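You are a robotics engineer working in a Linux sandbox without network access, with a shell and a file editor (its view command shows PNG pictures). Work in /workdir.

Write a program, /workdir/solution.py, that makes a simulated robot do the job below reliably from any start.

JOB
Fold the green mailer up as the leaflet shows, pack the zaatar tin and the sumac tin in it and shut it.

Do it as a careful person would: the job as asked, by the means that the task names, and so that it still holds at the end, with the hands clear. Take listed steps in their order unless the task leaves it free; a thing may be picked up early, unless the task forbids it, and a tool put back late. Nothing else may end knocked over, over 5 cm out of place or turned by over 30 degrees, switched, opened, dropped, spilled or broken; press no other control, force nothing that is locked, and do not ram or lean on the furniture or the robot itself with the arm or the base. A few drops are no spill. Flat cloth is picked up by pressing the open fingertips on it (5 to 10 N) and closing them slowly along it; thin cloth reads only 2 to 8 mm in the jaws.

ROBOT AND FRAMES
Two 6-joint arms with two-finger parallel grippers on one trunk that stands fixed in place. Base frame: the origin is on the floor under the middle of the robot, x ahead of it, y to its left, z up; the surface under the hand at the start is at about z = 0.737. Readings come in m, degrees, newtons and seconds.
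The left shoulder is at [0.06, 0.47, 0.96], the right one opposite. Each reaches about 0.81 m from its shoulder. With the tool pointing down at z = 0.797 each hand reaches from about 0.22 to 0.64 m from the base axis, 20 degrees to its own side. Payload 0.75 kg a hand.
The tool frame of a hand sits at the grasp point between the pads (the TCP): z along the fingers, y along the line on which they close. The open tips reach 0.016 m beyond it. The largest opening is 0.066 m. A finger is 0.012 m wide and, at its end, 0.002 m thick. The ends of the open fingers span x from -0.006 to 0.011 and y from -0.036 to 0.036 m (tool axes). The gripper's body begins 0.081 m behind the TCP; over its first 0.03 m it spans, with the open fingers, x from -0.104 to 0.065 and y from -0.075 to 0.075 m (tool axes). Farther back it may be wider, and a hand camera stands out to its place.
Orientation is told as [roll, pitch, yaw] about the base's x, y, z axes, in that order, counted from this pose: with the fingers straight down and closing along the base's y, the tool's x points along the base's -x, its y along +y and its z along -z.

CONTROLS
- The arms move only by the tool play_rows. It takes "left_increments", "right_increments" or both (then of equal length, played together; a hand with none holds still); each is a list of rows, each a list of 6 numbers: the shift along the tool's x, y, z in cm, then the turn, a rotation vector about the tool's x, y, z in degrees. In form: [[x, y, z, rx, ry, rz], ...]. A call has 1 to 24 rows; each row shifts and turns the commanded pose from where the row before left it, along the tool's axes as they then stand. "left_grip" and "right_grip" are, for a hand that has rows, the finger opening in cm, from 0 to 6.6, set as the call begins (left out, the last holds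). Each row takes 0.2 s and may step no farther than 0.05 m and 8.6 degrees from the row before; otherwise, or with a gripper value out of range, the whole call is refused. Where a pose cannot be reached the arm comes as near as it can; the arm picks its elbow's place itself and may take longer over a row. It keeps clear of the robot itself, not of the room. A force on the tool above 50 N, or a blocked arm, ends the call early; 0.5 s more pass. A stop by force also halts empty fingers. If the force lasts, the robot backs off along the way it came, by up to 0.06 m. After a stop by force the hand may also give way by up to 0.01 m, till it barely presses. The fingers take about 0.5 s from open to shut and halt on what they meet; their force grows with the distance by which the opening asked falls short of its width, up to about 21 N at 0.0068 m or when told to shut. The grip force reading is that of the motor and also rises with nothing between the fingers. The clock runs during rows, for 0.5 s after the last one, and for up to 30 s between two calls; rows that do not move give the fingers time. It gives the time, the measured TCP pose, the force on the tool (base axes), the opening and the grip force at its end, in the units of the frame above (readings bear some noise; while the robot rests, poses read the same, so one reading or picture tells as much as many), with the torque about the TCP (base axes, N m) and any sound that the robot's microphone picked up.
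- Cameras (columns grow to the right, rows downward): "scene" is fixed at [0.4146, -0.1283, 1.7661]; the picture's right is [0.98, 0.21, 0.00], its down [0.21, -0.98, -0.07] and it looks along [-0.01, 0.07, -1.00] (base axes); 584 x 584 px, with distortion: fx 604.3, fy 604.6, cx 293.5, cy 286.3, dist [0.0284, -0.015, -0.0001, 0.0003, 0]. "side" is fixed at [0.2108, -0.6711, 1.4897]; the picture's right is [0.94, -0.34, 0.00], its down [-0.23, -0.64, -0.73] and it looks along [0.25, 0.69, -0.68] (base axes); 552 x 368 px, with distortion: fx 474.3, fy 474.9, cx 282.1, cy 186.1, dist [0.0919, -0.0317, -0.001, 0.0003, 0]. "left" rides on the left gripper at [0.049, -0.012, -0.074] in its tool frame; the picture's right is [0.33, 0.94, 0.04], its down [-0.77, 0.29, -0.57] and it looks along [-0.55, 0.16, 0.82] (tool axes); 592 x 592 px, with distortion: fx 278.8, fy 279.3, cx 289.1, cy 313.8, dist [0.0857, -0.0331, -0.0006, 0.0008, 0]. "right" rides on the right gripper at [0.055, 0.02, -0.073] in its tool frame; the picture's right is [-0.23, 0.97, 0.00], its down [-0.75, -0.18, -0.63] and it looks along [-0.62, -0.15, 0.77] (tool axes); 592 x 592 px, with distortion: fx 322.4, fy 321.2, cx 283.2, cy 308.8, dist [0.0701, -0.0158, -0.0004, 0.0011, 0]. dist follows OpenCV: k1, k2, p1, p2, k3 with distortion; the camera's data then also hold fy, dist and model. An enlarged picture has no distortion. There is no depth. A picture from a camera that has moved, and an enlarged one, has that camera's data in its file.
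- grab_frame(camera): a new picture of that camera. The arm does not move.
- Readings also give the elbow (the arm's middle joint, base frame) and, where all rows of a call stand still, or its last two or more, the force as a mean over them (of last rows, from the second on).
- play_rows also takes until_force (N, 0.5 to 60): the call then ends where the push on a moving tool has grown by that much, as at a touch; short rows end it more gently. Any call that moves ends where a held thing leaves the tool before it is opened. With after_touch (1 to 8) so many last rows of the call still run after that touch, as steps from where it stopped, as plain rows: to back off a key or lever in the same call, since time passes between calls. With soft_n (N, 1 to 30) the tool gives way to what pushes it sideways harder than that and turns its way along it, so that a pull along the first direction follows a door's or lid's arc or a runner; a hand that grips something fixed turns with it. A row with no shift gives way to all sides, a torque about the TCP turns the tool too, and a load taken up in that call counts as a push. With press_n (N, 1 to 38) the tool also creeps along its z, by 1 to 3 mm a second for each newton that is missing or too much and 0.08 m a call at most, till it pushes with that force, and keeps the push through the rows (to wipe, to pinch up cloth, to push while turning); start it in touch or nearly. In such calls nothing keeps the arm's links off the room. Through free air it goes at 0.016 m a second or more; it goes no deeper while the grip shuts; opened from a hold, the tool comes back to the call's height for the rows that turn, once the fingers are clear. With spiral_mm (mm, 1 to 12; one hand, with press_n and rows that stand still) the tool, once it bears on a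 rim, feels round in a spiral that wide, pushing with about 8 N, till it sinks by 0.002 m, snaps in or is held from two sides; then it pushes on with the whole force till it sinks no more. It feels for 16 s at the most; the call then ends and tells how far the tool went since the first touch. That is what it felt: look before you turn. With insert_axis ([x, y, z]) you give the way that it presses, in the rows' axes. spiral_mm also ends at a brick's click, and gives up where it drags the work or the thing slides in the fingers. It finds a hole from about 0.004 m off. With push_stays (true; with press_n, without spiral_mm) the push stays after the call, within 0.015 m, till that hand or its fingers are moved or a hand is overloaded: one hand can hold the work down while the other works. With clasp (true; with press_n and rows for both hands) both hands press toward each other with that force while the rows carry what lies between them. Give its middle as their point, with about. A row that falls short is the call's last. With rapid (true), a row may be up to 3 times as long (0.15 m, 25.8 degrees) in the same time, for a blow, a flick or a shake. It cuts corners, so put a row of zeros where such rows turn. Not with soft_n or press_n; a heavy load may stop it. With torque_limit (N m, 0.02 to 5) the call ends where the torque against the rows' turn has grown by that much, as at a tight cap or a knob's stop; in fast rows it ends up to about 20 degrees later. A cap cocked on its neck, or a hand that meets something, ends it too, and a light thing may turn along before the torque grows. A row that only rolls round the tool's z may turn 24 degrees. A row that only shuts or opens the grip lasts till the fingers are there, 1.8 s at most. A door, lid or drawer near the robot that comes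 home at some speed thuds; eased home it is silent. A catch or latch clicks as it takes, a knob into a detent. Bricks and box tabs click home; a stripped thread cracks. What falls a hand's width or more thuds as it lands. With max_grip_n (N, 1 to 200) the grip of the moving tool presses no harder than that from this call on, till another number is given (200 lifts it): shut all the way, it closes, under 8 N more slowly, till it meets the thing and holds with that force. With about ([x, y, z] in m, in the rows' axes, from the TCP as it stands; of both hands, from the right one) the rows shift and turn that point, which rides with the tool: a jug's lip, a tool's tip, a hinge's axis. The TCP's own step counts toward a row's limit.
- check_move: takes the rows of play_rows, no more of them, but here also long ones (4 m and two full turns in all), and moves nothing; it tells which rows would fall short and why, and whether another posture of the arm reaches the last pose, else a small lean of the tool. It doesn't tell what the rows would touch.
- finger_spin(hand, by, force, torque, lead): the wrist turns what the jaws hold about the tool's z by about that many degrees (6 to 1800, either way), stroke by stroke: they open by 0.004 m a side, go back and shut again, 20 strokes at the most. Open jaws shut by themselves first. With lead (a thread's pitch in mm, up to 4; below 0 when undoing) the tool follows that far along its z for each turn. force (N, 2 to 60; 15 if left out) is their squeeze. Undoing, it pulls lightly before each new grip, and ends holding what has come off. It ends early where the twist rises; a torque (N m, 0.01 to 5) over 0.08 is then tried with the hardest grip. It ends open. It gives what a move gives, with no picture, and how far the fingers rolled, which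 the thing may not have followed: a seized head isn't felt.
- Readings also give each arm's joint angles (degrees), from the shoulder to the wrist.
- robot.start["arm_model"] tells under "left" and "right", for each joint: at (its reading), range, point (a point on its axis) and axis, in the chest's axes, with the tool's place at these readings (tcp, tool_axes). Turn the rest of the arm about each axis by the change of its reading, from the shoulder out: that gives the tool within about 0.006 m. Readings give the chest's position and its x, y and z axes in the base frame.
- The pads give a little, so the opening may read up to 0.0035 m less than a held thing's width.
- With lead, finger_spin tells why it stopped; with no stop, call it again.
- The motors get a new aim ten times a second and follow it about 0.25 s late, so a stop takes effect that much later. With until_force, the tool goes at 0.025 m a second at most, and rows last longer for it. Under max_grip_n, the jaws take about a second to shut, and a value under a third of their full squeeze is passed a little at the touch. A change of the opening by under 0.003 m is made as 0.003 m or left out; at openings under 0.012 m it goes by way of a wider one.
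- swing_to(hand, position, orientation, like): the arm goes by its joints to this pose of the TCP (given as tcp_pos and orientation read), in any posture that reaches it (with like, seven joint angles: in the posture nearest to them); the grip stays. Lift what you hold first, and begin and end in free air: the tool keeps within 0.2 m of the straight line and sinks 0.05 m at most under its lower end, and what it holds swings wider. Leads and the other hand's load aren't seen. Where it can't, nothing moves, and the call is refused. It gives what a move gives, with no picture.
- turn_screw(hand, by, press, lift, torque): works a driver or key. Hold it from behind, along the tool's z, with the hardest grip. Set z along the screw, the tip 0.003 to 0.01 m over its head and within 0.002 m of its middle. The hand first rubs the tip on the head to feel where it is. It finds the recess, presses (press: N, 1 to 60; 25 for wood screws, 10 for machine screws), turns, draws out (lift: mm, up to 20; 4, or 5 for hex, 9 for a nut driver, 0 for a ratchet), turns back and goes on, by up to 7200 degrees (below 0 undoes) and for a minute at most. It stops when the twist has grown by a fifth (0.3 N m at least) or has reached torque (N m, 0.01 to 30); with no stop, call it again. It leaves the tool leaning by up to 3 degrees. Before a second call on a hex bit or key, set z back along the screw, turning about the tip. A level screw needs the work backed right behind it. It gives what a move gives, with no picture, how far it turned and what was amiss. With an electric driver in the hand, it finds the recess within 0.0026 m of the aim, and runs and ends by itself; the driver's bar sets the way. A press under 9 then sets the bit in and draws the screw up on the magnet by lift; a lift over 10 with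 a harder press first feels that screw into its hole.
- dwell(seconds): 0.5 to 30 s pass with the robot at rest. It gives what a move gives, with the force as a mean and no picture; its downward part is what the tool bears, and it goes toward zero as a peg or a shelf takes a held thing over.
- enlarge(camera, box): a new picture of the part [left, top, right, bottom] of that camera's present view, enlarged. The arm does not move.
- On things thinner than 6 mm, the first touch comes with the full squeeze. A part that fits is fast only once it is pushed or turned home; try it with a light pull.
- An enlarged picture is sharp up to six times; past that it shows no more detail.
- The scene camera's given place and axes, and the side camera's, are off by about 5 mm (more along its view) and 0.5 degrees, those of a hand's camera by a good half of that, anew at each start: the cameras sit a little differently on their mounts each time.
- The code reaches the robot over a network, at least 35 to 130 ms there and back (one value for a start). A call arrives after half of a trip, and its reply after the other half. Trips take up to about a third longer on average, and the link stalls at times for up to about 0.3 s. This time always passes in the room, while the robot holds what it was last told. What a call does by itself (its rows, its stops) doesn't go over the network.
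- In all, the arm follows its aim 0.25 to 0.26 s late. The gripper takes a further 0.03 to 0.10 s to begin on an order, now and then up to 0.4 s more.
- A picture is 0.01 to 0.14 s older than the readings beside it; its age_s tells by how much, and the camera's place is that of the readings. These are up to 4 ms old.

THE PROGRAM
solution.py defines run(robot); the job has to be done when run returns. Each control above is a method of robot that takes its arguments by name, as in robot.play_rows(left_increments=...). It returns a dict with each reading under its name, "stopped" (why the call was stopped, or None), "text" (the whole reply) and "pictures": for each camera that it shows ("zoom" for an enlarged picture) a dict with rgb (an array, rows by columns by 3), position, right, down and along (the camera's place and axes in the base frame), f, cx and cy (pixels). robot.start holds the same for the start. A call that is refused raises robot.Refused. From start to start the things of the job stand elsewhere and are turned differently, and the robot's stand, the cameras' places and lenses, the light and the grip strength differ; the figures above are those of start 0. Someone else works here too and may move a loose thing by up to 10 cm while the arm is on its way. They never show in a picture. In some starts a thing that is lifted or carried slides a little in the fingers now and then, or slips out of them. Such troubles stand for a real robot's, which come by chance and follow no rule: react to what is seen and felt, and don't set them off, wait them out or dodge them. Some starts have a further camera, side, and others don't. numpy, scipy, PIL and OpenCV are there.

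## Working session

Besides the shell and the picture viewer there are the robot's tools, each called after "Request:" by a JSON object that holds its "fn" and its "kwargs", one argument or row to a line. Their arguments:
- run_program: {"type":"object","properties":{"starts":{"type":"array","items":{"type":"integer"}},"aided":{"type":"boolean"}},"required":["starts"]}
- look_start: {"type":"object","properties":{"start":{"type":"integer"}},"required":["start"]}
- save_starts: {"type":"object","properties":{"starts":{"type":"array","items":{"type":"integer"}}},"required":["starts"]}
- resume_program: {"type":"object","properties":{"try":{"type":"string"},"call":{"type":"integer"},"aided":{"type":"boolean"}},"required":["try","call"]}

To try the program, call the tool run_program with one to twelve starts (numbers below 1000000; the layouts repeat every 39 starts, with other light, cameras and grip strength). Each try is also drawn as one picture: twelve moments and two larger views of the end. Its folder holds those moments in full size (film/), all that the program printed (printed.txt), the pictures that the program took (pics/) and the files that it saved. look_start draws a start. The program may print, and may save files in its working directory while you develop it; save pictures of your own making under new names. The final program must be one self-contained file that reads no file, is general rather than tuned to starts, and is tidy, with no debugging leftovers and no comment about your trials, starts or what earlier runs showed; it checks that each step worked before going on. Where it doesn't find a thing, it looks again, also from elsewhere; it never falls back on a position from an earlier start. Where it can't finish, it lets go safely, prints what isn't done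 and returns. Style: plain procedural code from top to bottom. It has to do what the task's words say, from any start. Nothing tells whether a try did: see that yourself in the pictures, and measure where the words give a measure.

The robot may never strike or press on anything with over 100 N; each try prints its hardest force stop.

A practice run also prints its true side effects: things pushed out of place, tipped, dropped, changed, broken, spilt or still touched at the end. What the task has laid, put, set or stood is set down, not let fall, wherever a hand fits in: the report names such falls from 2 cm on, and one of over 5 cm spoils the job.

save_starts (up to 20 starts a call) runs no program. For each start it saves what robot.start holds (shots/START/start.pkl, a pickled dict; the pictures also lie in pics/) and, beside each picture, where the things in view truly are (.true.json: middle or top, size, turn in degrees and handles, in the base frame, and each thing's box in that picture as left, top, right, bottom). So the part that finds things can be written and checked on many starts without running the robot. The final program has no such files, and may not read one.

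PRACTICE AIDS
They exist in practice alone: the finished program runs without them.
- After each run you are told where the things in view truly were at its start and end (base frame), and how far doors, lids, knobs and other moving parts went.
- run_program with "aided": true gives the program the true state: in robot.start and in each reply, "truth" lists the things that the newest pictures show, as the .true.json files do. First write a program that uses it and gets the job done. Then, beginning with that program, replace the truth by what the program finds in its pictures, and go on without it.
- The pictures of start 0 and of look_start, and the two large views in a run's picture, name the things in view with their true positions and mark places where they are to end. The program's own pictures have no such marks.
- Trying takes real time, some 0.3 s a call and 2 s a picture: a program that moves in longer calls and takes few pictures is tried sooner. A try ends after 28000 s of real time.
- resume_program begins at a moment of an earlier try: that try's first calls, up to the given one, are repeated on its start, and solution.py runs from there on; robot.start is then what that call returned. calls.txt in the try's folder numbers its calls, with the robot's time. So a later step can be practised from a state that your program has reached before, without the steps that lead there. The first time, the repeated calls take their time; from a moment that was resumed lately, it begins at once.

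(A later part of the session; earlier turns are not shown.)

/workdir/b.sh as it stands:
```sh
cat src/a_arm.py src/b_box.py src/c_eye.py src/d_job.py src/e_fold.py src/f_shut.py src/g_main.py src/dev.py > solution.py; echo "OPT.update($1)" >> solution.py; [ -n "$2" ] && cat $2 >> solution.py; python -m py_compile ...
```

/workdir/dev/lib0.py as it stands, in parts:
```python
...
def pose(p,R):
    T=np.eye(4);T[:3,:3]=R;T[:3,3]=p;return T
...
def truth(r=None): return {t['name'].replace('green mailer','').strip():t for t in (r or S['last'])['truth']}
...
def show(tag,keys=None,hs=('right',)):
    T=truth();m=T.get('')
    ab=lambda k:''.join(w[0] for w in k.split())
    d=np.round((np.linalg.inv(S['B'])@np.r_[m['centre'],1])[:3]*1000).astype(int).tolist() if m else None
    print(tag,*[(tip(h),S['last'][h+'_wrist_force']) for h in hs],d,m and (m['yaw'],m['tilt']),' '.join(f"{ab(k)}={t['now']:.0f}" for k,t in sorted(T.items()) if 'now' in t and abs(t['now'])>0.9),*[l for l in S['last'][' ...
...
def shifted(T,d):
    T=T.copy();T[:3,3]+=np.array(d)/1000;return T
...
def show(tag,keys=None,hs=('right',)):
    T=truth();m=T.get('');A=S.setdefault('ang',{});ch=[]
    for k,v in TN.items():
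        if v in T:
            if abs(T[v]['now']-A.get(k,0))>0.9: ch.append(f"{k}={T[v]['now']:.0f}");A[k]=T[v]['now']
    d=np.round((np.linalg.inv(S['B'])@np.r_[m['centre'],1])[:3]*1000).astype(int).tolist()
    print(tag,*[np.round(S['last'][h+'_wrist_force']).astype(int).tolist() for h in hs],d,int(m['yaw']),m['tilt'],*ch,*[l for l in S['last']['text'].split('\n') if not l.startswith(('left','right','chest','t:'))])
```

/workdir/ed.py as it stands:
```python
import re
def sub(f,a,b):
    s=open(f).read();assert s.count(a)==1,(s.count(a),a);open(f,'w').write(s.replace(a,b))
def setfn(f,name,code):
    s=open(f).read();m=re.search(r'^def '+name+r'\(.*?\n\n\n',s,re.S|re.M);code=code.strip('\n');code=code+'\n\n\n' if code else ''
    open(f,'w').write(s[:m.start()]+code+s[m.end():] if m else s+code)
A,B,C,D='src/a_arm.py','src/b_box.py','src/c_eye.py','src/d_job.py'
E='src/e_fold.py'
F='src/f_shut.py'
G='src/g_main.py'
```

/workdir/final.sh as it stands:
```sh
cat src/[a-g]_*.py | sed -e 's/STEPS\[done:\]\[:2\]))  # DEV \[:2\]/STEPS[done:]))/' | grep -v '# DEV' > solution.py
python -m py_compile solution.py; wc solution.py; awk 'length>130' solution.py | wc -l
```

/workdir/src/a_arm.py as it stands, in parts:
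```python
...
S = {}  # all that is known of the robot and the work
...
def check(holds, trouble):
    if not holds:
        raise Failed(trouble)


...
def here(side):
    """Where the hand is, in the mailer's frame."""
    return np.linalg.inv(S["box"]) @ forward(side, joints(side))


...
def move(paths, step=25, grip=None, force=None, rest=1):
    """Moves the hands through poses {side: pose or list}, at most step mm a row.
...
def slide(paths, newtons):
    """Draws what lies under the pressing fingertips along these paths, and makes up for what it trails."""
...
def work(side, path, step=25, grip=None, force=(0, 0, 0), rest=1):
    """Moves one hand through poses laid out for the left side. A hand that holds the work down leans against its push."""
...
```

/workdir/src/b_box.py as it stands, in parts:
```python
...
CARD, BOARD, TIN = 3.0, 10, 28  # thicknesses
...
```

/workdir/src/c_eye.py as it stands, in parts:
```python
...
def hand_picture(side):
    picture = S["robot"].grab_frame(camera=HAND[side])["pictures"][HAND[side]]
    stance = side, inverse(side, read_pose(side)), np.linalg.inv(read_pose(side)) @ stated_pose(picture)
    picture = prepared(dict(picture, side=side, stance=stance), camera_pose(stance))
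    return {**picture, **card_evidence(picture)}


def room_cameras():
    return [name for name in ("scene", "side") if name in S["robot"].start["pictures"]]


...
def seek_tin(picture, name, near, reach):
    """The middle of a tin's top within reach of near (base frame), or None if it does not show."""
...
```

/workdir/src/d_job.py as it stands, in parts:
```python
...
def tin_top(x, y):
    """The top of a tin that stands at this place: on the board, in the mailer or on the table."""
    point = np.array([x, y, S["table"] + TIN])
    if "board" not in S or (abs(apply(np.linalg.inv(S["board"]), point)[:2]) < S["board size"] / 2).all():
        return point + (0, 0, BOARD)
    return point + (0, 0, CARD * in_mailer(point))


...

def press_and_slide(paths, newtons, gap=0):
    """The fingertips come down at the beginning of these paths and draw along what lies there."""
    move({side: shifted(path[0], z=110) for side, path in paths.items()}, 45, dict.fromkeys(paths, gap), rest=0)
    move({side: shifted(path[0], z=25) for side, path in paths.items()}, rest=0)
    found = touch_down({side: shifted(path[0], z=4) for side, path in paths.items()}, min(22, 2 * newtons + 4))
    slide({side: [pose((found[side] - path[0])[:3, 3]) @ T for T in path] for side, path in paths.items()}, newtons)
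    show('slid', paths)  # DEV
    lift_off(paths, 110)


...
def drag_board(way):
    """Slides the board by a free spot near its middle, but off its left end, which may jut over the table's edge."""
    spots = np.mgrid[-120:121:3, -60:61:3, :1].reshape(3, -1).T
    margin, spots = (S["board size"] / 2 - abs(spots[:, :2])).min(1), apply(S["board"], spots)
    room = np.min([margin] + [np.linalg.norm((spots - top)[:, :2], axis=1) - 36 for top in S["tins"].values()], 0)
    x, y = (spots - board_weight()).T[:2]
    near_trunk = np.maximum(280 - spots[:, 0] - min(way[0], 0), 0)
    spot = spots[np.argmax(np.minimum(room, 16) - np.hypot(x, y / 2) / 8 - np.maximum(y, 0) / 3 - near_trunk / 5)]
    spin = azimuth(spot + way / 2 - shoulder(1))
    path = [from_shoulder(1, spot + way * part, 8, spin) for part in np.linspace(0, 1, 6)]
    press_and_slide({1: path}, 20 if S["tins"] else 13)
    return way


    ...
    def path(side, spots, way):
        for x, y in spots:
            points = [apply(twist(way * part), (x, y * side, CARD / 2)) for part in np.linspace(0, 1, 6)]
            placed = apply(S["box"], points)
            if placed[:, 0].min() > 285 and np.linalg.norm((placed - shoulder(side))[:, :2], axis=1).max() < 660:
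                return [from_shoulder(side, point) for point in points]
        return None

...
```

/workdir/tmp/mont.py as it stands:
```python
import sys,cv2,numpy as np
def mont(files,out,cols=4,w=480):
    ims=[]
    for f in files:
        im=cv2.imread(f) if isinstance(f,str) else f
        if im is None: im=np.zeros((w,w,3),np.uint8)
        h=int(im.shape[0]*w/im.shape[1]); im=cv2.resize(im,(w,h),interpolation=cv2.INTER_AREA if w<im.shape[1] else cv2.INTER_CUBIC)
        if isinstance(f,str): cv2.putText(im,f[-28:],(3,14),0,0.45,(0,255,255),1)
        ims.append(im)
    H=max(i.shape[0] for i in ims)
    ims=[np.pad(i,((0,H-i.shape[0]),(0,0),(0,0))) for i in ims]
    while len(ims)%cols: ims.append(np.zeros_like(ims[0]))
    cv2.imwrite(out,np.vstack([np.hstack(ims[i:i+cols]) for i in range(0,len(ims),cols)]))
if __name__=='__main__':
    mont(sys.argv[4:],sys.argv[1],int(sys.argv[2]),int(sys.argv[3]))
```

View /workdir/tmp/ends.png

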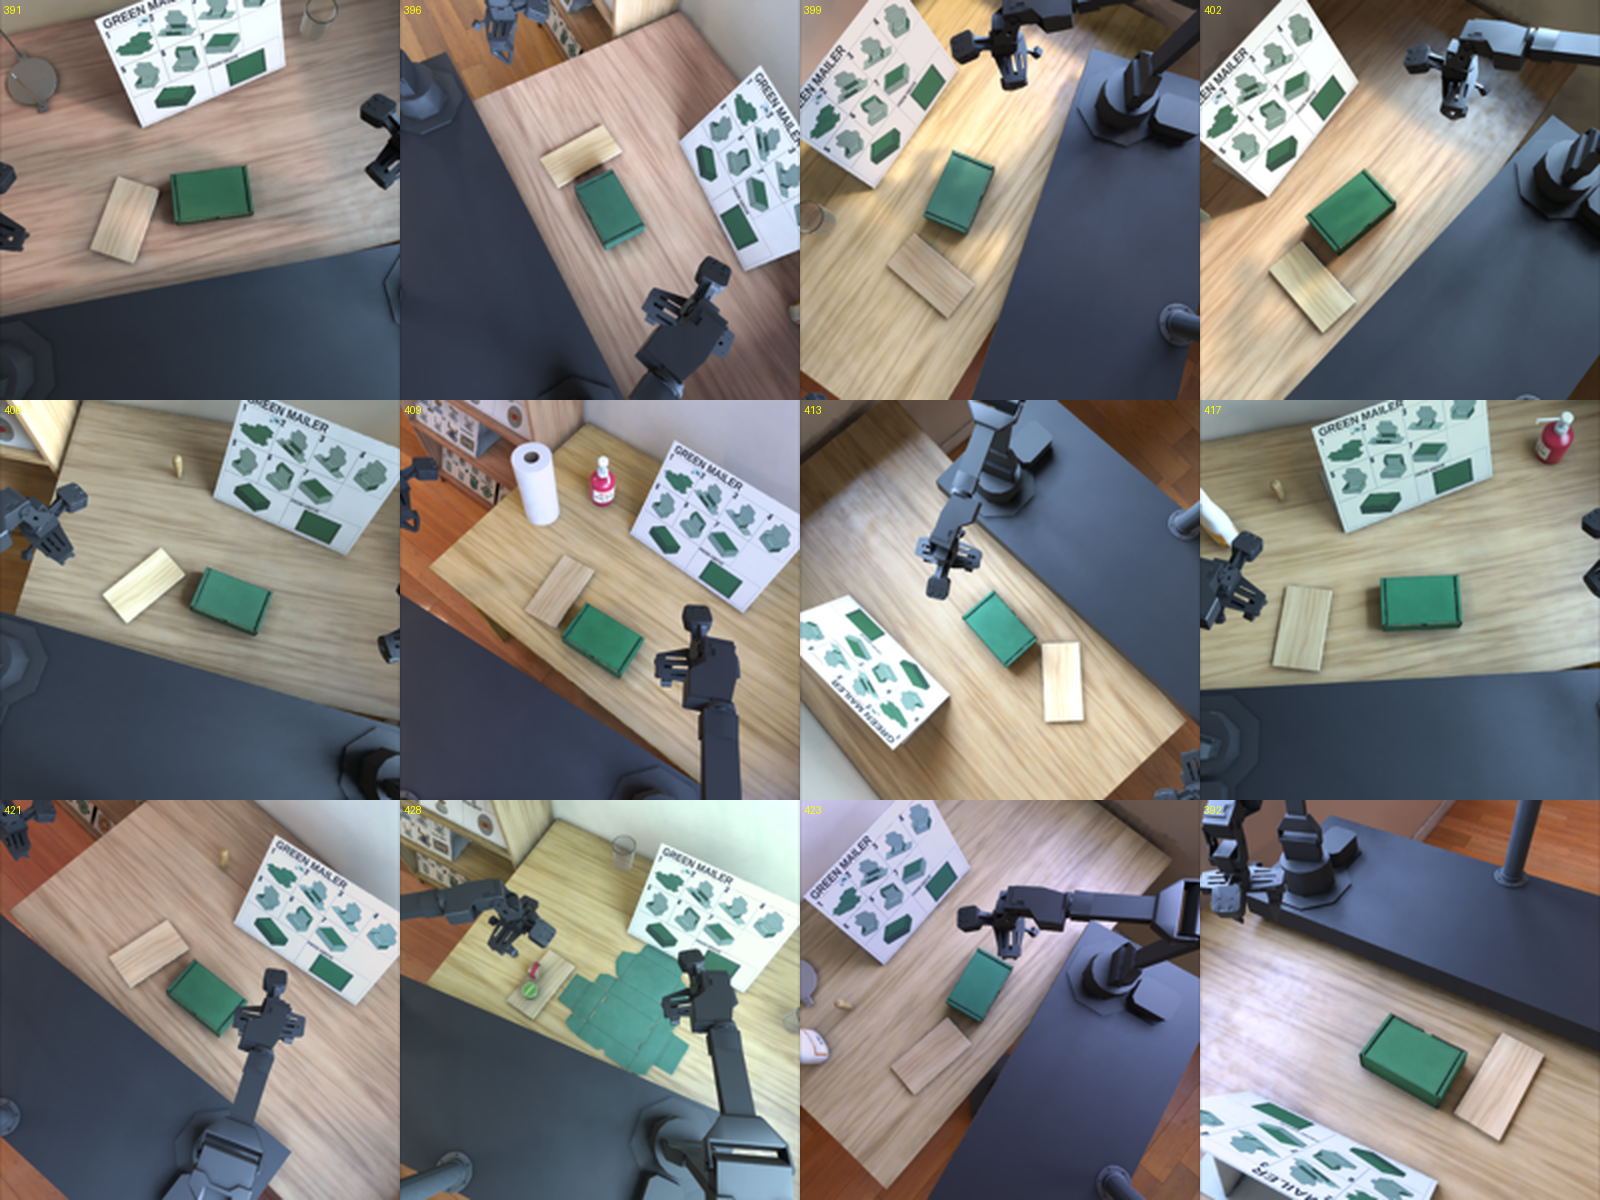

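```bash
cd /workdir && cat > tmp/x.py <<'E'
def tt(tag):
    r=S['robot'].grab_frame(camera='left');T=truth(r)
    print(tag,'t',r['t'] if 't' in r else '', 'tip',here(1)[:3,3],{k:(np.round(np.array(v['centre'])*1000).tolist(),v.get('tilt')) for k,v in T.items() if 'tin' in k or 'board' in k})
_td=touch_down
def touch_down(p,n):
    tt('before');r=_td(p,n);tt('down');return r
_lo=lift_off
def lift_off(*a):
    tt('lift');_lo(*a)
    if len(S.setdefault('lo',[]))>=1: raise SystemExit
    S['lo'].append(1)
E
sh b.sh "last=0,talk=1,stop=1" tmp/x.py; sed -n '/^def play/,/^def move/p' src/a_arm.py
```

```text
def play(commands, grip):
    """Sends lists of commanded poses (base frame) as rows, after checking that none falls short."""
    while any(commands.values()):
        rows = {}
        for side, poses in commands.items():
            chain = np.array([S["command"][side]] + poses[:24]) @ np.linalg.inv(TIP)
            rows[HAND[side] + "_increments"] = [(difference(A, B) * [0.1, 0.1, 0.1, 1, 1, 1]).tolist()
                                                for A, B in zip(chain, chain[1:])]
        verdict = S["robot"].check_move(**rows)["text"]
        if "short" in verdict:
            raise Failed(verdict)
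        grips = {HAND[side] + "_grip": float(width) / 10 for side, width in grip.items()}
        S["reply"] = S["robot"].play_rows(**rows, **grips)
        S["clicks"] += str(S["reply"].get("heard")).count("click")
        stopped = "a hand has fallen short" if "out of reach" in S["reply"]["text"] else S["reply"]["stopped"]
        if not stopped:
            S["command"].update({side: poses[:24][-1] for side, poses in commands.items()})
            commands = {side: poses[24:] for side, poses in commands.items()}
            continue
        standing = dict(S["command"])
        guess_commands()
        show('STOP', HAND)  # DEV
        if "left the tool" not in stopped:
            for side in HAND:
                S["aim"][side], S["force"][side] = forward(side, joints(side)), np.zeros(3)
            raise Failed(stopped)
        # Card that springs away from between the fingers also ends a call: take it up where it ended.
        done = int(re.search(r"\d+", stopped).group()) - 1
        count = max(map(len, commands.values()))
        commands = {side: commands.get(side, [standing[side]] * count)[done:] for side in HAND}


def move(paths, step=25, grip=None, force=None, rest=1):
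```

Request:
{"fn": "run_program", "kwargs": {
  "starts": [428],
  "aided": true
}}

```text
start 428: the program ran to its end; ended at 57 s after 92 calls; force stops 0; side effects: tin board was pushed out of place; picture: runs/125_start428/film.png
truly, at the start (base frame, m): green mailer middle [0.322, -0.23, 0.735], turned -101.0 degrees; zaatar tin middle [0.296, 0.068, 0.757], turned -16.0 degrees; green mailer inside top [0.326, -0.231, 0.737], turned -101.0 degrees; sumac tin middle [0.404, 0.047, 0.757], turned 44.0 degrees; green mailer right outer wall middle [0.299, -0.349, 0.735], turned to -0.0 degrees (shut 90.0, open 0.0); green mailer right wall top middle [0.293, -0.38, 0.735], turned to 0.0 degrees (shut 90.0, open 0.0); green mailer right inner wall middle [0.287, -0.409, 0.735], turned to 0.0 degrees (shut 90.0, open 0.0); green mailer right back ear middle [0.384, -0.36, 0.735], turned to 0.0 degrees (shut 90.0, open 0.0); green mailer right front ear middle [0.216, -0.328, 0.735], turned to -0.0 degrees (shut 90.0, open 0.0); green mailer back wall middle [0.407, -0.247, 0.735], turned to -0.0 degrees (shut 90.0, open 0.0); green mailer front wall middle [0.237, -0.214, 0.735], turned to 0.0 degrees (shut 90.0, open 0.0); green mailer right lid wing middle [0.472, -0.364, 0.735], turned to 0.0 degrees (shut 90.0, open 0.0); green mailer lid middle [0.49, -0.263, 0.735], turned to -0.0 degrees (shut 90.0, open 0.0); narrow beech board middle [0.338, 0.054, 0.739], turned -102.0 degrees; green mailer left outer wall middle [0.345, -0.112, 0.735], turned to -0.0 degrees (shut 90.0, open 0.0); green mailer left back ear middle [0.428, -0.133, 0.735], turned to 0.0 degrees (shut 90.0, open 0.0)
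truly, at the end (base frame, m): green mailer middle [0.322, -0.23, 0.735], turned -101.0 degrees; zaatar tin middle [0.295, 0.288, 0.757], turned -17.0 degrees; green mailer inside top [0.326, -0.231, 0.737], turned -101.0 degrees; sumac tin middle [0.405, 0.266, 0.757], turned 43.0 degrees; narrow beech board middle [0.34, 0.275, 0.739], turned -103.0 degrees; green mailer right wall top middle [0.293, -0.38, 0.735], turned to 0.0 degrees (shut 90.0, open 0.0); green mailer right outer wall middle [0.299, -0.349, 0.735], turned to -0.0 degrees (shut 90.0, open 0.0); green mailer right back ear middle [0.384, -0.36, 0.735], turned to 0.0 degrees (shut 90.0, open 0.0); green mailer right inner wall middle [0.287, -0.409, 0.735], turned to 0.0 degrees (shut 90.0, open 0.0); green mailer right front ear middle [0.216, -0.328, 0.735], turned to -0.0 degrees (shut 90.0, open 0.0); green mailer right lid wing middle [0.472, -0.364, 0.735], turned to 0.0 degrees (shut 90.0, open 0.0); green mailer back wall middle [0.407, -0.247, 0.735], turned to -0.0 degrees (shut 90.0, open 0.0); green mailer lid middle [0.49, -0.263, 0.735], turned to -0.0 degrees (shut 90.0, open 0.0); green mailer front wall middle [0.237, -0.214, 0.735], turned to 0.0 degrees (shut 90.0, open 0.0); green mailer tuck flap middle [0.57, -0.278, 0.735], turned to -0.0 degrees (shut 90.0, open 0.0); green mailer left back ear middle [0.428, -0.133, 0.735], turned to 0.0 degrees (shut 90.0, open 0.0)
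truly, parts that move: green mailer right outer wall turns from 90 (shut) to 0 (open) degrees: -0 at the start, -0 to -0 on the way, -0 at the end; green mailer right wall top turns from 90 (shut) to 0 (open) degrees: 0 at the start, 0 to 0 on the way, 0 at the end; green mailer right inner wall turns from 90 (shut) to 0 (open) degrees: 0 at the start, 0 to 0 on the way, 0 at the end; green mailer right back ear turns from 90 (shut) to 0 (open) degrees: 0 at the start, 0 to 0 on the way, 0 at the end; green mailer right front ear turns from 90 (shut) to 0 (open) degrees: -0 at the start, -0 to -0 on the way, -0 at the end; green mailer back wall turns from 90 (shut) to 0 (open) degrees: -0 at the start, -0 to -0 on the way, -0 at the end; green mailer front wall turns from 90 (shut) to 0 (open) degrees: 0 at the start, 0 to 0 on the way, 0 at the end; green mailer right lid wing turns from 90 (shut) to 0 (open) degrees: 0 at the start, 0 to 0 on the way, 0 at the end
blank [ 321.5 -236.9] -10 0.84
tin? zaatar 0 [292.  58.] None [297.   81.5 780. ]
tin? sumac 0 [399.  38.] None [402.5  59.  780. ]
board 0 [333.4  43.1] -12 [215 105] 0.86
table [736.  733.8 733.1 733. ] True
lift t  tip [345.6 339.  733. ] {'zaatar tin': ([296.0, 68.0, 757.0], 0), 'sumac tin': ([404.0, 47.0, 757.0], 0), 'narrow beech board': ([338.0, 54.0, 739.0], 0)}
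before t  tip [348.3  64.9 777.8] {'zaatar tin': ([296.0, 68.0, 757.0], 0), 'sumac tin': ([404.0, 47.0, 757.0], 0), 'narrow beech board': ([338.0, 54.0, 739.0], 0)}
down t  tip [340.9  72.4 742.3] {'zaatar tin': ([295.0, 68.0, 757.0], 0), 'sumac tin': ([404.0, 47.0, 757.0], 0), 'narrow beech board': ([338.0, 54.0, 739.0], 0)}
('sl', [[0.0, 6.0, -20.0]]) Le[0,0,0]F[0,-7,10] box[322,-230,735,-11,0]
('sl', [[0.0, 6.0, -20.0]]) Le[0,2,0]F[4,-11,8] 
('sl', [[0.0, 6.0, -20.0]]) Le[0,1,0]F[5,-11,10] 
('sl', [[0.0, 6.0, -20.0]]) Le[0,3,0]F[5,-10,8] 
('sl', [[0.0, 6.0, -20.0]]) Le[2,-1,0]F[4,-10,10] 
('sl', [[0.0, 6.0, -20.0]]) Le[0,2,0]F[4,-9,10] 
slid Le[0,4,0]F[-10,3,26] 
lift t  tip [341.3 296.1 742.7] {'zaatar tin': ([295.0, 288.0, 757.0], 0), 'sumac tin': ([405.0, 266.0, 757.0], 0), 'narrow beech board': ([340.0, 275.0, 739.0], 0)}
```

```bash
cd /workdir && sed -n 52,100p runs/124_start428/calls.txt | grep -v check | tr '\n' ';'; echo; echo; sed -n 1,100p runs/125_start428/calls.txt | grep -v check | tr '\n' ';'; cat > solution.py <<'E'
def run(robot):
    for c in ("scene","left"):
        r=robot.grab_frame(camera=c)
        print(c,[(t['name'],t['centre'],t.get('tilt')) for t in r['truth'] if 'tin' in t['name'] or 'board' in t['name']])
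    print(robot.start.get('left_tcp_pos'),robot.start.get('left_wrist_force'))
E
```

```text
52 31.6 s play_rows;54 32.4 s play_rows;56 33.2 s play_rows;58 34.0 s play_rows;60 34.8 s play_rows;62 36.6 s play_rows;64 38.6 s play_rows;66 40.0 s play_rows;68 41.0 s play_rows;70 42.8 s play_rows;72 43.6 s play_rows;74 44.5 s play_rows;76 46.1 s play_rows;78 47.7 s play_rows;80 49.3 s play_rows;82 50.9 s play_rows;84 52.5 s play_rows;86 53.9 s play_rows;88 56.3 s play_rows;90 57.9 s play_rows;91 58.0 s grab_frame;93 59.4 s play_rows;94 59.5 s grab_frame;96 62.2 s play_rows;97 62.2 s grab_frame;99 64.7 s play_rows;100 64.8 s grab_frame;

2 2.8 s play_rows;3 3.5 s swing_to;4 4.3 s swing_to;5 4.3 s grab_frame;7 5.7 s play_rows;8 5.7 s grab_frame;10 8.5 s play_rows;11 8.5 s grab_frame;13 11.2 s play_rows;14 11.2 s grab_frame;16 14.2 s play_rows;17 14.2 s grab_frame;19 16.9 s play_rows;20 17.0 s grab_frame;22 20.3 s play_rows;24 21.1 s play_rows;26 21.9 s play_rows;28 22.6 s play_rows;30 23.5 s play_rows;32 24.3 s play_rows;34 25.1 s play_rows;36 25.9 s play_rows;38 26.6 s play_rows;40 27.4 s play_rows;42 28.2 s play_rows;44 29.0 s play_rows;46 29.8 s play_rows;48 30.6 s play_rows;50 31.4 s play_rows;52 32.2 s play_rows;54 33.0 s play_rows;56 33.8 s play_rows;58 34.6 s play_rows;60 35.4 s play_rows;61 35.5 s grab_frame;63 37.3 s play_rows;65 39.4 s play_rows;67 40.7 s play_rows;68 40.8 s grab_frame;70 41.8 s play_rows;72 43.6 s play_rows;74 44.4 s play_rows;75 44.5 s grab_frame;77 45.2 s play_rows;79 46.9 s play_rows;81 48.5 s play_rows;83 50.1 s play_rows;85 51.7 s play_rows;87 53.3 s play_rows;89 54.3 s play_rows;90 54.3 s grab_frame;92 56.7 s play_rows;
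```

Request:
{"fn": "resume_program", "kwargs": {
  "try": "124_start428",
  "call": 66,
  "aided": true
}}

```text
start 428: the program ran to its end; ended at 40 s after 2 calls; force stops 0; side effects: none; picture: runs/126_start428/film.png
truly, at the start (base frame, m): green mailer middle [0.322, -0.23, 0.735], turned -101.0 degrees; zaatar tin middle [0.296, 0.068, 0.757], turned -16.0 degrees; green mailer inside top [0.326, -0.231, 0.737], turned -101.0 degrees; sumac tin middle [0.404, 0.047, 0.757], turned 44.0 degrees; green mailer right outer wall middle [0.299, -0.349, 0.735], turned to -0.0 degrees (shut 90.0, open 0.0); green mailer right wall top middle [0.293, -0.38, 0.735], turned to 0.0 degrees (shut 90.0, open 0.0); green mailer right inner wall middle [0.287, -0.409, 0.735], turned to 0.0 degrees (shut 90.0, open 0.0); green mailer right back ear middle [0.384, -0.36, 0.735], turned to 0.0 degrees (shut 90.0, open 0.0); green mailer right front ear middle [0.216, -0.328, 0.735], turned to -0.0 degrees (shut 90.0, open 0.0); green mailer back wall middle [0.407, -0.247, 0.735], turned to -0.0 degrees (shut 90.0, open 0.0); green mailer front wall middle [0.237, -0.214, 0.735], turned to 0.0 degrees (shut 90.0, open 0.0); green mailer right lid wing middle [0.472, -0.364, 0.735], turned to 0.0 degrees (shut 90.0, open 0.0); green mailer lid middle [0.49, -0.263, 0.735], turned to -0.0 degrees (shut 90.0, open 0.0); narrow beech board middle [0.338, 0.054, 0.739], turned -102.0 degrees; green mailer left outer wall middle [0.345, -0.112, 0.735], turned to -0.0 degrees (shut 90.0, open 0.0); green mailer left back ear middle [0.428, -0.133, 0.735], turned to 0.0 degrees (shut 90.0, open 0.0)
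truly, at the end (base frame, m): green mailer middle [0.322, -0.23, 0.735], turned -101.0 degrees; zaatar tin middle [0.296, 0.068, 0.757], turned -16.0 degrees; green mailer inside top [0.326, -0.231, 0.737], turned -101.0 degrees; sumac tin middle [0.354, 0.047, 0.757], turned 40.0 degrees; narrow beech board middle [0.338, 0.054, 0.739], turned -102.0 degrees; green mailer left inner wall middle [0.357, -0.052, 0.735], turned to 0.0 degrees (shut 90.0, open 0.0); green mailer left wall top middle [0.351, -0.081, 0.735], turned to 0.0 degrees (shut 90.0, open 0.0); green mailer left outer wall middle [0.345, -0.112, 0.735], turned to -0.0 degrees (shut 90.0, open 0.0); green mailer left front ear middle [0.26, -0.1, 0.735], turned to -0.0 degrees (shut 90.0, open 0.0); green mailer left back ear middle [0.428, -0.133, 0.735], turned to 0.0 degrees (shut 90.0, open 0.0); green mailer right wall top middle [0.293, -0.38, 0.735], turned to 0.0 degrees (shut 90.0, open 0.0); green mailer right outer wall middle [0.299, -0.349, 0.735], turned to -0.0 degrees (shut 90.0, open 0.0); green mailer right back ear middle [0.384, -0.36, 0.735], turned to 0.0 degrees (shut 90.0, open 0.0); green mailer right inner wall middle [0.287, -0.409, 0.735], turned to 0.0 degrees (shut 90.0, open 0.0); green mailer right front ear middle [0.216, -0.328, 0.735], turned to -0.0 degrees (shut 90.0, open 0.0); green mailer right lid wing middle [0.472, -0.364, 0.735], turned to 0.0 degrees (shut 90.0, open 0.0)
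truly, parts that move: green mailer right outer wall turns from 90 (shut) to 0 (open) degrees: -0 at the start, -0 to -0 on the way, -0 at the end; green mailer right wall top turns from 90 (shut) to 0 (open) degrees: 0 at the start, 0 to 0 on the way, 0 at the end; green mailer right inner wall turns from 90 (shut) to 0 (open) degrees: 0 at the start, 0 to 0 on the way, 0 at the end; green mailer right back ear turns from 90 (shut) to 0 (open) degrees: 0 at the start, 0 to 0 on the way, 0 at the end; green mailer right front ear turns from 90 (shut) to 0 (open) degrees: -0 at the start, -0 to -0 on the way, -0 at the end; green mailer back wall turns from 90 (shut) to 0 (open) degrees: -0 at the start, -0 to -0 on the way, -0 at the end; green mailer front wall turns from 90 (shut) to 0 (open) degrees: 0 at the start, 0 to 0 on the way, 0 at the end; green mailer right lid wing turns from 90 (shut) to 0 (open) degrees: 0 at the start, 0 to 0 on the way, 0 at the end
scene [('zaatar tin', [0.296, 0.068, 0.757], 0), ('sumac tin', [0.361, 0.047, 0.757], 0), ('narrow beech board', [0.338, 0.054, 0.739], 0)]
left [('zaatar tin', [0.296, 0.068, 0.757], 0), ('sumac tin', [0.354, 0.047, 0.757], 0), ('narrow beech board', [0.338, 0.054, 0.739], 0)]
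[0.3496, 0.0649, 0.7941] [1.5, -2.0, 2.4]
```

```bash
cd /workdir && sh final.sh; python tmp/mont.py tmp/m.png 3 420 runs/126_start428/pics/*2_left.png runs/125_start428/pics/068_left.png runs/125_start428/pics/075_left.png; ls runs/126_start428/pics; grep -l "has been moved" runs/*/printed.txt | while read f; do echo $(echo $f | cut -d/ -f2) $(grep -h "has been moved" $f | head -1 | cut -c1-70); done | tail -12; grep -h "^table.*True" runs/1*/log.txt | tr -d '[]' | awk '{print $(NF-1)}' | sort -n | tr '\n' ' '
```

```text
 1868 11874 88535 solution.py
0
075_scene.json
075_scene.png
076_left.json
076_left.png
118_start306 Stopped: the zaatar tin has been moved. Not done: packing the zaatar t
733. 733. 733. 733. 733.1 733.5 733.5 736.1 737.5 737.5 737.6 737.9 738.2 739. 739.5 739.7 740. 740.8 742.1 742.3 742.3 742.4 742.6 742.6 744.3 744.5 744.5 745.2 745.2 745.3 745.4 746.2 746.4 746.4 749.1 750.8 [ WARN:0@0.008] global loadsave.cpp:275 findDecoder imread_('runs/126_start428/pics/*2_left.png'): can't open/read file: check file path/integrity
[ WARN:0@0.009] global loadsave.cpp:275 findDecoder imread_('runs/125_start428/pics/068_left.png'): can't open/read file: check file path/integrity
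[ WARN:0@0.009] global loadsave.cpp:275 findDecoder imread_('runs/125_start428/pics/075_left.png'): can't open/read file: check file path/integrity
```

View /workdir/tmp/m.png

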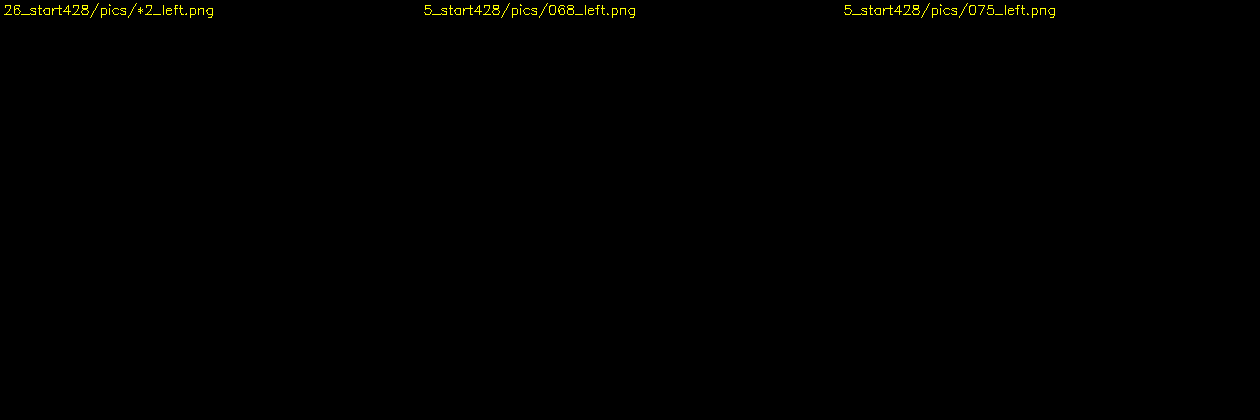

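```bash
cd /workdir && ls runs/125_start428/pics/*left.png; python tmp/mont.py tmp/m.png 3 420 runs/126_start428/pics/076_left.png $(ls runs/125_start428/pics/*left.png | tail -3 | head -2)
```

```text
runs/125_start428/pics/000_left.png
runs/125_start428/pics/011_left.png
runs/125_start428/pics/018_left.png
runs/125_start428/pics/066_left.png
runs/125_start428/pics/074_left.png
runs/125_start428/pics/082_left.png
runs/125_start428/pics/098_left.png
```

View /workdir/tmp/m.png

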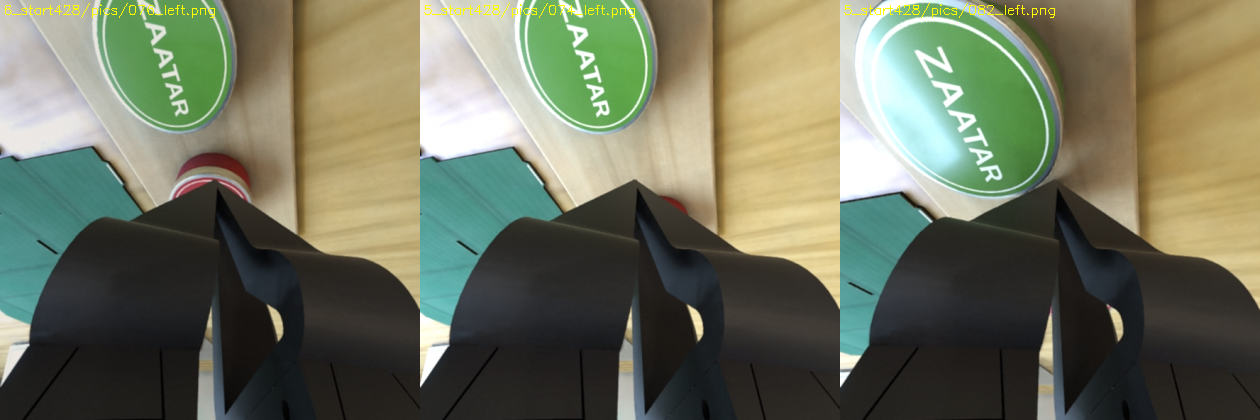

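```bash
cd /workdir && cat > tmp/e.py <<'E'
from ed import *
setfn(D,'press_and_slide','''
def press_and_slide(paths, newtons, gap=0, height=110):
    """The fingertips come down from that height at the beginning of these paths and draw along what lies there."""
    move({side: shifted(path[0], z=height) for side, path in paths.items()}, 45, dict.fromkeys(paths, gap), rest=0)
    move({side: shifted(path[0], z=25) for side, path in paths.items()}, rest=0)
    found = touch_down({side: shifted(path[0], z=4) for side, path in paths.items()}, min(22, 2 * newtons + 4))
    log('touch', [round((S["box"] @ T)[2, 3] - S["table"]) for T in found.values()], newtons)  # DEV
    check(all((S["box"] @ T)[2, 3] < S["table"] + BOARD + TIN / 2 for T in found.values()), "a hand has come down on a tin")
    slide({side: [pose((found[side] - path[0])[:3, 3]) @ T for T in path] for side, path in paths.items()}, newtons)
    show('slid', paths)  # DEV
    lift_off(paths, 110)


def check_free(T):
    """The open left hand looks from close above whether a tin has been put where it is to come down in pose T."""
    work(1, [shifted(T, z=110), shifted(T, z=55)], 45, 66, rest=2)
    picture, top = hand_picture(1), tin_top(*T[:2, 3])
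    for name in S["tins"]:
        seen = seek_tin(picture, name, top, 40)
        log('free?', name, None if seen is None else round(np.linalg.norm(seen - top)))  # DEV
        check(seen is None or np.linalg.norm(seen - top) > 30, f"the {name} tin has been moved")
''')
sub(D,'''    press_and_slide({1: path}, 20 if S["tins"] else 13)
''','''    check_free(path[0])
    press_and_slide({1: path}, 20 if S["tins"] else 13, height=55)
''')
E
PYTHONPATH=. python tmp/e.py; cat > tmp/x.py <<'E'
_db=drag_board;_cf=check_free;N=[0]
def drag_board(way):
    N[0]+=1
    if N[0]<3: S['tins']['sumac']=S['tins']['sumac']+(50,0,0)
    return _db(way)
def check_free(T):
    try: _cf(T)
    except Failed:
        if N[0]!=2: raise
        print('look ignored for the test')
_log=log
def log(*a):
    _log(*a)
    if a[0] in('touch','free?','board','tin?','table','push','tin','home'): print(*a)
E
sh b.sh "" tmp/x.py
```

```text
(no output)
```

Request:
{"fn": "resume_program", "kwargs": {
  "try": "124_start428",
  "call": 66,
  "aided": true
}}

```text
start 428: the program ran to its end; ended at 66 s after 26 calls; force stops 0; side effects: none; picture: runs/127_start428/film.png
truly, at the start (base frame, m): green mailer middle [0.322, -0.23, 0.735], turned -101.0 degrees; zaatar tin middle [0.296, 0.068, 0.757], turned -16.0 degrees; green mailer inside top [0.326, -0.231, 0.737], turned -101.0 degrees; sumac tin middle [0.404, 0.047, 0.757], turned 44.0 degrees; green mailer right outer wall middle [0.299, -0.349, 0.735], turned to -0.0 degrees (shut 90.0, open 0.0); green mailer right wall top middle [0.293, -0.38, 0.735], turned to 0.0 degrees (shut 90.0, open 0.0); green mailer right inner wall middle [0.287, -0.409, 0.735], turned to 0.0 degrees (shut 90.0, open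 0.0); green mailer right back ear middle [0.384, -0.36, 0.735], turned to 0.0 degrees (shut 90.0, open 0.0); green mailer right front ear middle [0.216, -0.328, 0.735], turned to -0.0 degrees (shut 90.0, open 0.0); green mailer back wall middle [0.407, -0.247, 0.735], turned to -0.0 degrees (shut 90.0, open 0.0); green mailer front wall middle [0.237, -0.214, 0.735], turned to 0.0 degrees (shut 90.0, open 0.0); green mailer right lid wing middle [0.472, -0.364, 0.735], turned to 0.0 degrees (shut 90.0, open 0.0); green mailer lid middle [0.49, -0.263, 0.735], turned to -0.0 degrees (shut 90.0, open 0.0); narrow beech board middle [0.338, 0.054, 0.739], turned -102.0 degrees; green mailer left outer wall middle [0.345, -0.112, 0.735], turned to -0.0 degrees (shut 90.0, open 0.0); green mailer left back ear middle [0.428, -0.133, 0.735], turned to 0.0 degrees (shut 90.0, open 0.0)
truly, at the end (base frame, m): green mailer middle [0.322, -0.23, 0.735], turned -101.0 degrees; zaatar tin middle [0.296, 0.068, 0.757], turned -16.0 degrees; green mailer inside top [0.326, -0.231, 0.737], turned -101.0 degrees; sumac tin middle [0.354, 0.047, 0.757], turned 40.0 degrees; green mailer right wall top middle [0.293, -0.38, 0.735], turned to 0.0 degrees (shut 90.0, open 0.0); green mailer right outer wall middle [0.299, -0.349, 0.735], turned to -0.0 degrees (shut 90.0, open 0.0); green mailer right back ear middle [0.384, -0.36, 0.735], turned to 0.0 degrees (shut 90.0, open 0.0); green mailer right inner wall middle [0.287, -0.409, 0.735], turned to 0.0 degrees (shut 90.0, open 0.0); green mailer right front ear middle [0.216, -0.328, 0.735], turned to -0.0 degrees (shut 90.0, open 0.0); green mailer right lid wing middle [0.472, -0.364, 0.735], turned to 0.0 degrees (shut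 90.0, open 0.0); green mailer back wall middle [0.407, -0.247, 0.735], turned to -0.0 degrees (shut 90.0, open 0.0); green mailer front wall middle [0.237, -0.214, 0.735], turned to 0.0 degrees (shut 90.0, open 0.0); green mailer lid middle [0.49, -0.263, 0.735], turned to -0.0 degrees (shut 90.0, open 0.0); green mailer tuck flap middle [0.57, -0.278, 0.735], turned to -0.0 degrees (shut 90.0, open 0.0); green mailer left back ear middle [0.428, -0.133, 0.735], turned to 0.0 degrees (shut 90.0, open 0.0); green mailer left outer wall middle [0.345, -0.112, 0.735], turned to -0.0 degrees (shut 90.0, open 0.0)
truly, parts that move: green mailer right outer wall turns from 90 (shut) to 0 (open) degrees: -0 at the start, -0 to -0 on the way, -0 at the end; green mailer right wall top turns from 90 (shut) to 0 (open) degrees: 0 at the start, 0 to 0 on the way, 0 at the end; green mailer right inner wall turns from 90 (shut) to 0 (open) degrees: 0 at the start, 0 to 0 on the way, 0 at the end; green mailer right back ear turns from 90 (shut) to 0 (open) degrees: 0 at the start, 0 to 0 on the way, 0 at the end; green mailer right front ear turns from 90 (shut) to 0 (open) degrees: -0 at the start, -0 to -0 on the way, -0 at the end; green mailer back wall turns from 90 (shut) to 0 (open) degrees: -0 at the start, -0 to -0 on the way, -0 at the end; green mailer front wall turns from 90 (shut) to 0 (open) degrees: 0 at the start, 0 to 0 on the way, 0 at the end; green mailer right lid wing turns from 90 (shut) to 0 (open) degrees: 0 at the start, 0 to 0 on the way, 0 at the end
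FAIL t 44.2 the mailer is not to be seen make_room:1080 find_blank:1048
Beginning the step anew: the mailer is not to be seen.
FAIL t 50.3 the mailer is not to be seen make_room:1080 find_blank:1048
Beginning the step anew: the mailer is not to be seen.
FAIL t 55.9 the mailer is not to be seen make_room:1080 find_blank:1048
Beginning the step anew: the mailer is not to be seen.
FAIL t 61.6 the mailer is not to be seen make_room:1080 find_blank:1048
Stopped: the mailer is not to be seen. Not done: making room for the blank, truing the arms
```

```bash
cd /workdir && grep -c grab runs/127_start428/calls.txt; tail -26 runs/127_start428/calls.txt | grep -c grab; cat > tmp/e.py <<'E'
from ed import *
sub(C,'''    return [name for name in ("scene", "side") if name in S["robot"].start["pictures"]]''','''    return ["scene", "side"] if "side" in S["robot"].start["pictures"] else ["scene"]''')
E
PYTHONPATH=. python tmp/e.py; sh b.sh "" tmp/x.py
```

```text
6
0
```

Request:
{"fn": "resume_program", "kwargs": {
  "try": "124_start428",
  "call": 66,
  "aided": true
}}

```text
start 428: the program ran to its end; ended at 561 s after 645 calls; force stops 4, the hardest at 56 N; side effects: tin board was pushed out of place; picture: runs/128_start428/film.png
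truly, at the start (base frame, m): green mailer middle [0.322, -0.23, 0.735], turned -101.0 degrees; zaatar tin middle [0.296, 0.068, 0.757], turned -16.0 degrees; green mailer inside top [0.326, -0.231, 0.737], turned -101.0 degrees; sumac tin middle [0.404, 0.047, 0.757], turned 44.0 degrees; green mailer right outer wall middle [0.299, -0.349, 0.735], turned to -0.0 degrees (shut 90.0, open 0.0); green mailer right wall top middle [0.293, -0.38, 0.735], turned to 0.0 degrees (shut 90.0, open 0.0); green mailer right inner wall middle [0.287, -0.409, 0.735], turned to 0.0 degrees (shut 90.0, open 0.0); green mailer right back ear middle [0.384, -0.36, 0.735], turned to 0.0 degrees (shut 90.0, open 0.0); green mailer right front ear middle [0.216, -0.328, 0.735], turned to -0.0 degrees (shut 90.0, open 0.0); green mailer back wall middle [0.407, -0.247, 0.735], turned to -0.0 degrees (shut 90.0, open 0.0); green mailer front wall middle [0.237, -0.214, 0.735], turned to 0.0 degrees (shut 90.0, open 0.0); green mailer right lid wing middle [0.472, -0.364, 0.735], turned to 0.0 degrees (shut 90.0, open 0.0); green mailer lid middle [0.49, -0.263, 0.735], turned to -0.0 degrees (shut 90.0, open 0.0); narrow beech board middle [0.338, 0.054, 0.739], turned -102.0 degrees; green mailer left outer wall middle [0.345, -0.112, 0.735], turned to -0.0 degrees (shut 90.0, open 0.0); green mailer left back ear middle [0.428, -0.133, 0.735], turned to 0.0 degrees (shut 90.0, open 0.0)
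truly, at the end (base frame, m): green mailer middle [0.321, -0.036, 0.736], turned -93.0 degrees; zaatar tin middle [0.302, 0.314, 0.757], turned -21.0 degrees; green mailer inside top [0.325, -0.036, 0.737], turned -93.0 degrees; sumac tin middle [0.371, 0.276, 0.757], turned 35.0 degrees; green mailer right inner wall middle [0.312, -0.218, 0.736], turned to 0.3 degrees (shut 90.0, open 0.0); green mailer right wall top middle [0.314, -0.187, 0.735], turned to 0.0 degrees (shut 90.0, open 0.0); green mailer left inner wall middle [0.33, 0.146, 0.736], turned to 0.2 degrees (shut 90.0, open 0.0); green mailer left wall top middle [0.329, 0.116, 0.736], turned to -0.2 degrees (shut 90.0, open 0.0); green mailer right outer wall middle [0.315, -0.157, 0.736], turned to -0.1 degrees (shut 90.0, open 0.0); green mailer left outer wall middle [0.327, 0.085, 0.736], turned to 0.0 degrees (shut 90.0, open 0.0); green mailer right back ear middle [0.397, -0.155, 0.75], turned to 0.1 degrees (shut 90.0, open 0.0); green mailer left back ear middle [0.408, 0.076, 0.75], turned to 0.0 degrees (shut 90.0, open 0.0); green mailer right front ear middle [0.231, -0.147, 0.736], turned to 0.0 degrees (shut 90.0, open 0.0); green mailer left lid wing middle [0.481, 0.059, 0.797], turned to 0.0 degrees (shut 90.0, open 0.0); green mailer right lid wing middle [0.471, -0.145, 0.797], turned to 1.4 degrees (shut 90.0, open 0.0); green mailer left front ear middle [0.242, 0.084, 0.736], turned to 0.0 degrees (shut 90.0, open 0.0)
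truly, parts that move: green mailer right outer wall turns from 90 (shut) to 0 (open) degrees: -0 at the start, -0.1 to -0 on the way, -0.1 at the end; green mailer right wall top turns from 90 (shut) to 0 (open) degrees: 0 at the start, -0.3 to 0.9 on the way, 0 at the end; green mailer right inner wall turns from 90 (shut) to 0 (open) degrees: 0 at the start, 0 to 1.1 on the way, 0.3 at the end; green mailer right back ear turns from 90 (shut) to 0 (open) degrees: 0 at the start, 0 to 0.1 on the way, 0.1 at the end; green mailer right front ear turns from 90 (shut) to 0 (open) degrees: -0 at the start, -0 to -0 on the way, 0 at the end; green mailer back wall turns from 90 (shut) to 0 (open) degrees: -0 at the start, -0.1 to 81.6 on the way, 32.6 at the end; green mailer front wall turns from 90 (shut) to 0 (open) degrees: 0 at the start, 0 to 0 on the way, 0 at the end; green mailer right lid wing turns from 90 (shut) to 0 (open) degrees: 0 at the start, 0 to 6.4 on the way, 1.4 at the end
h [35] 20
FAIL t 124.8 a hand has come down on a tin make_room:1080 clear_board:1036 drag_board:2058 drag_board:989 press_and_slide:940
Beginning the step anew: a hand has come down on a tin.
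tin? zaatar 1 [298.5  85.5] None [296.5  80.5 771.1]
tin? sumac 1 [362.  61.] None [362.5  54.5 771.1]
board 0 [336.   46.3] -12 [218 107] 1.01
table [736.4 734.3 733.2 733.1] True
free? zaatar 48
free? sumac 50
touch [9] 20
tin? zaatar 1 [295.  312.1] None [296.  304.6 761.1]
tin? sumac 1 [361.  267.6] None [364.  262.1 761.1]
board 0 [337.1 261.7] -20 [218 108] 0.89
push [ 0. 29.  0.] 1 14 0
touch [4] 7
tin? zaatar 1 [295.7 328. ] None [297.7 322.  771.1]
tin? sumac 1 [364.2 289.5] None [366.2 283.5 771.1]
board 0 [343.8 281.3] -16 [217 107] 0.93
touch [2, 5] 12
touch [2, 6] 12
touch [3, 6] 12
touch [3, 6] 12
touch [4, 4] 12
FAIL t 437.1 stopped in row 2 (right hand): the force on the tool passed its limit at 54 N (the readings are from after the crease_back_wall:1675 slide_blank:1658 drag_blank:1069 press_and_slide:941 slide:334
Beginning the step anew: stopped in row 2 (right hand): the force on the tool passed its limit at 54 N (the readings are from after the stop); the commanded pose is now the measured one.
touch [4, 4] 12
FAIL t 474.4 stopped in row 2 (right hand): the force on the tool passed its limit at 56 N (the readings are from after the crease_back_wall:1675 slide_blank:1658 drag_blank:1069 press_and_slide:941 slide:334
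Beginning the step anew: stopped in row 2 (right hand): the force on the tool passed its limit at 56 N (the readings are from after the stop); the commanded pose is now the measured one.
touch [4, 4] 12
FAIL t 513.0 stopped in row 2 (right hand): the force on the tool passed its limit at 53 N (the readings are from after the crease_back_wall:1675 slide_blank:1658 drag_blank:1069 press_and_slide:941 slide:334
Beginning the step anew: stopped in row 2 (right hand): the force on the tool passed its limit at 53 N (the readings are from after the stop); the commanded pose is now the measured one.
touch [4, 4] 12
FAIL t 551.5 stopped in row 2 (right hand): the force on the tool passed its limit at 50 N (the readings are from after the crease_back_wall:1675 slide_blank:1658 drag_blank:1069 press_and_slide:941 slide:334
Stopped: stopped in row 2 (right hand): the force on the tool passed its limit at 50 N (the readings are from after the stop); the commanded pose is now the measured one. Not done: creasing the back wall, raising the front wall
```

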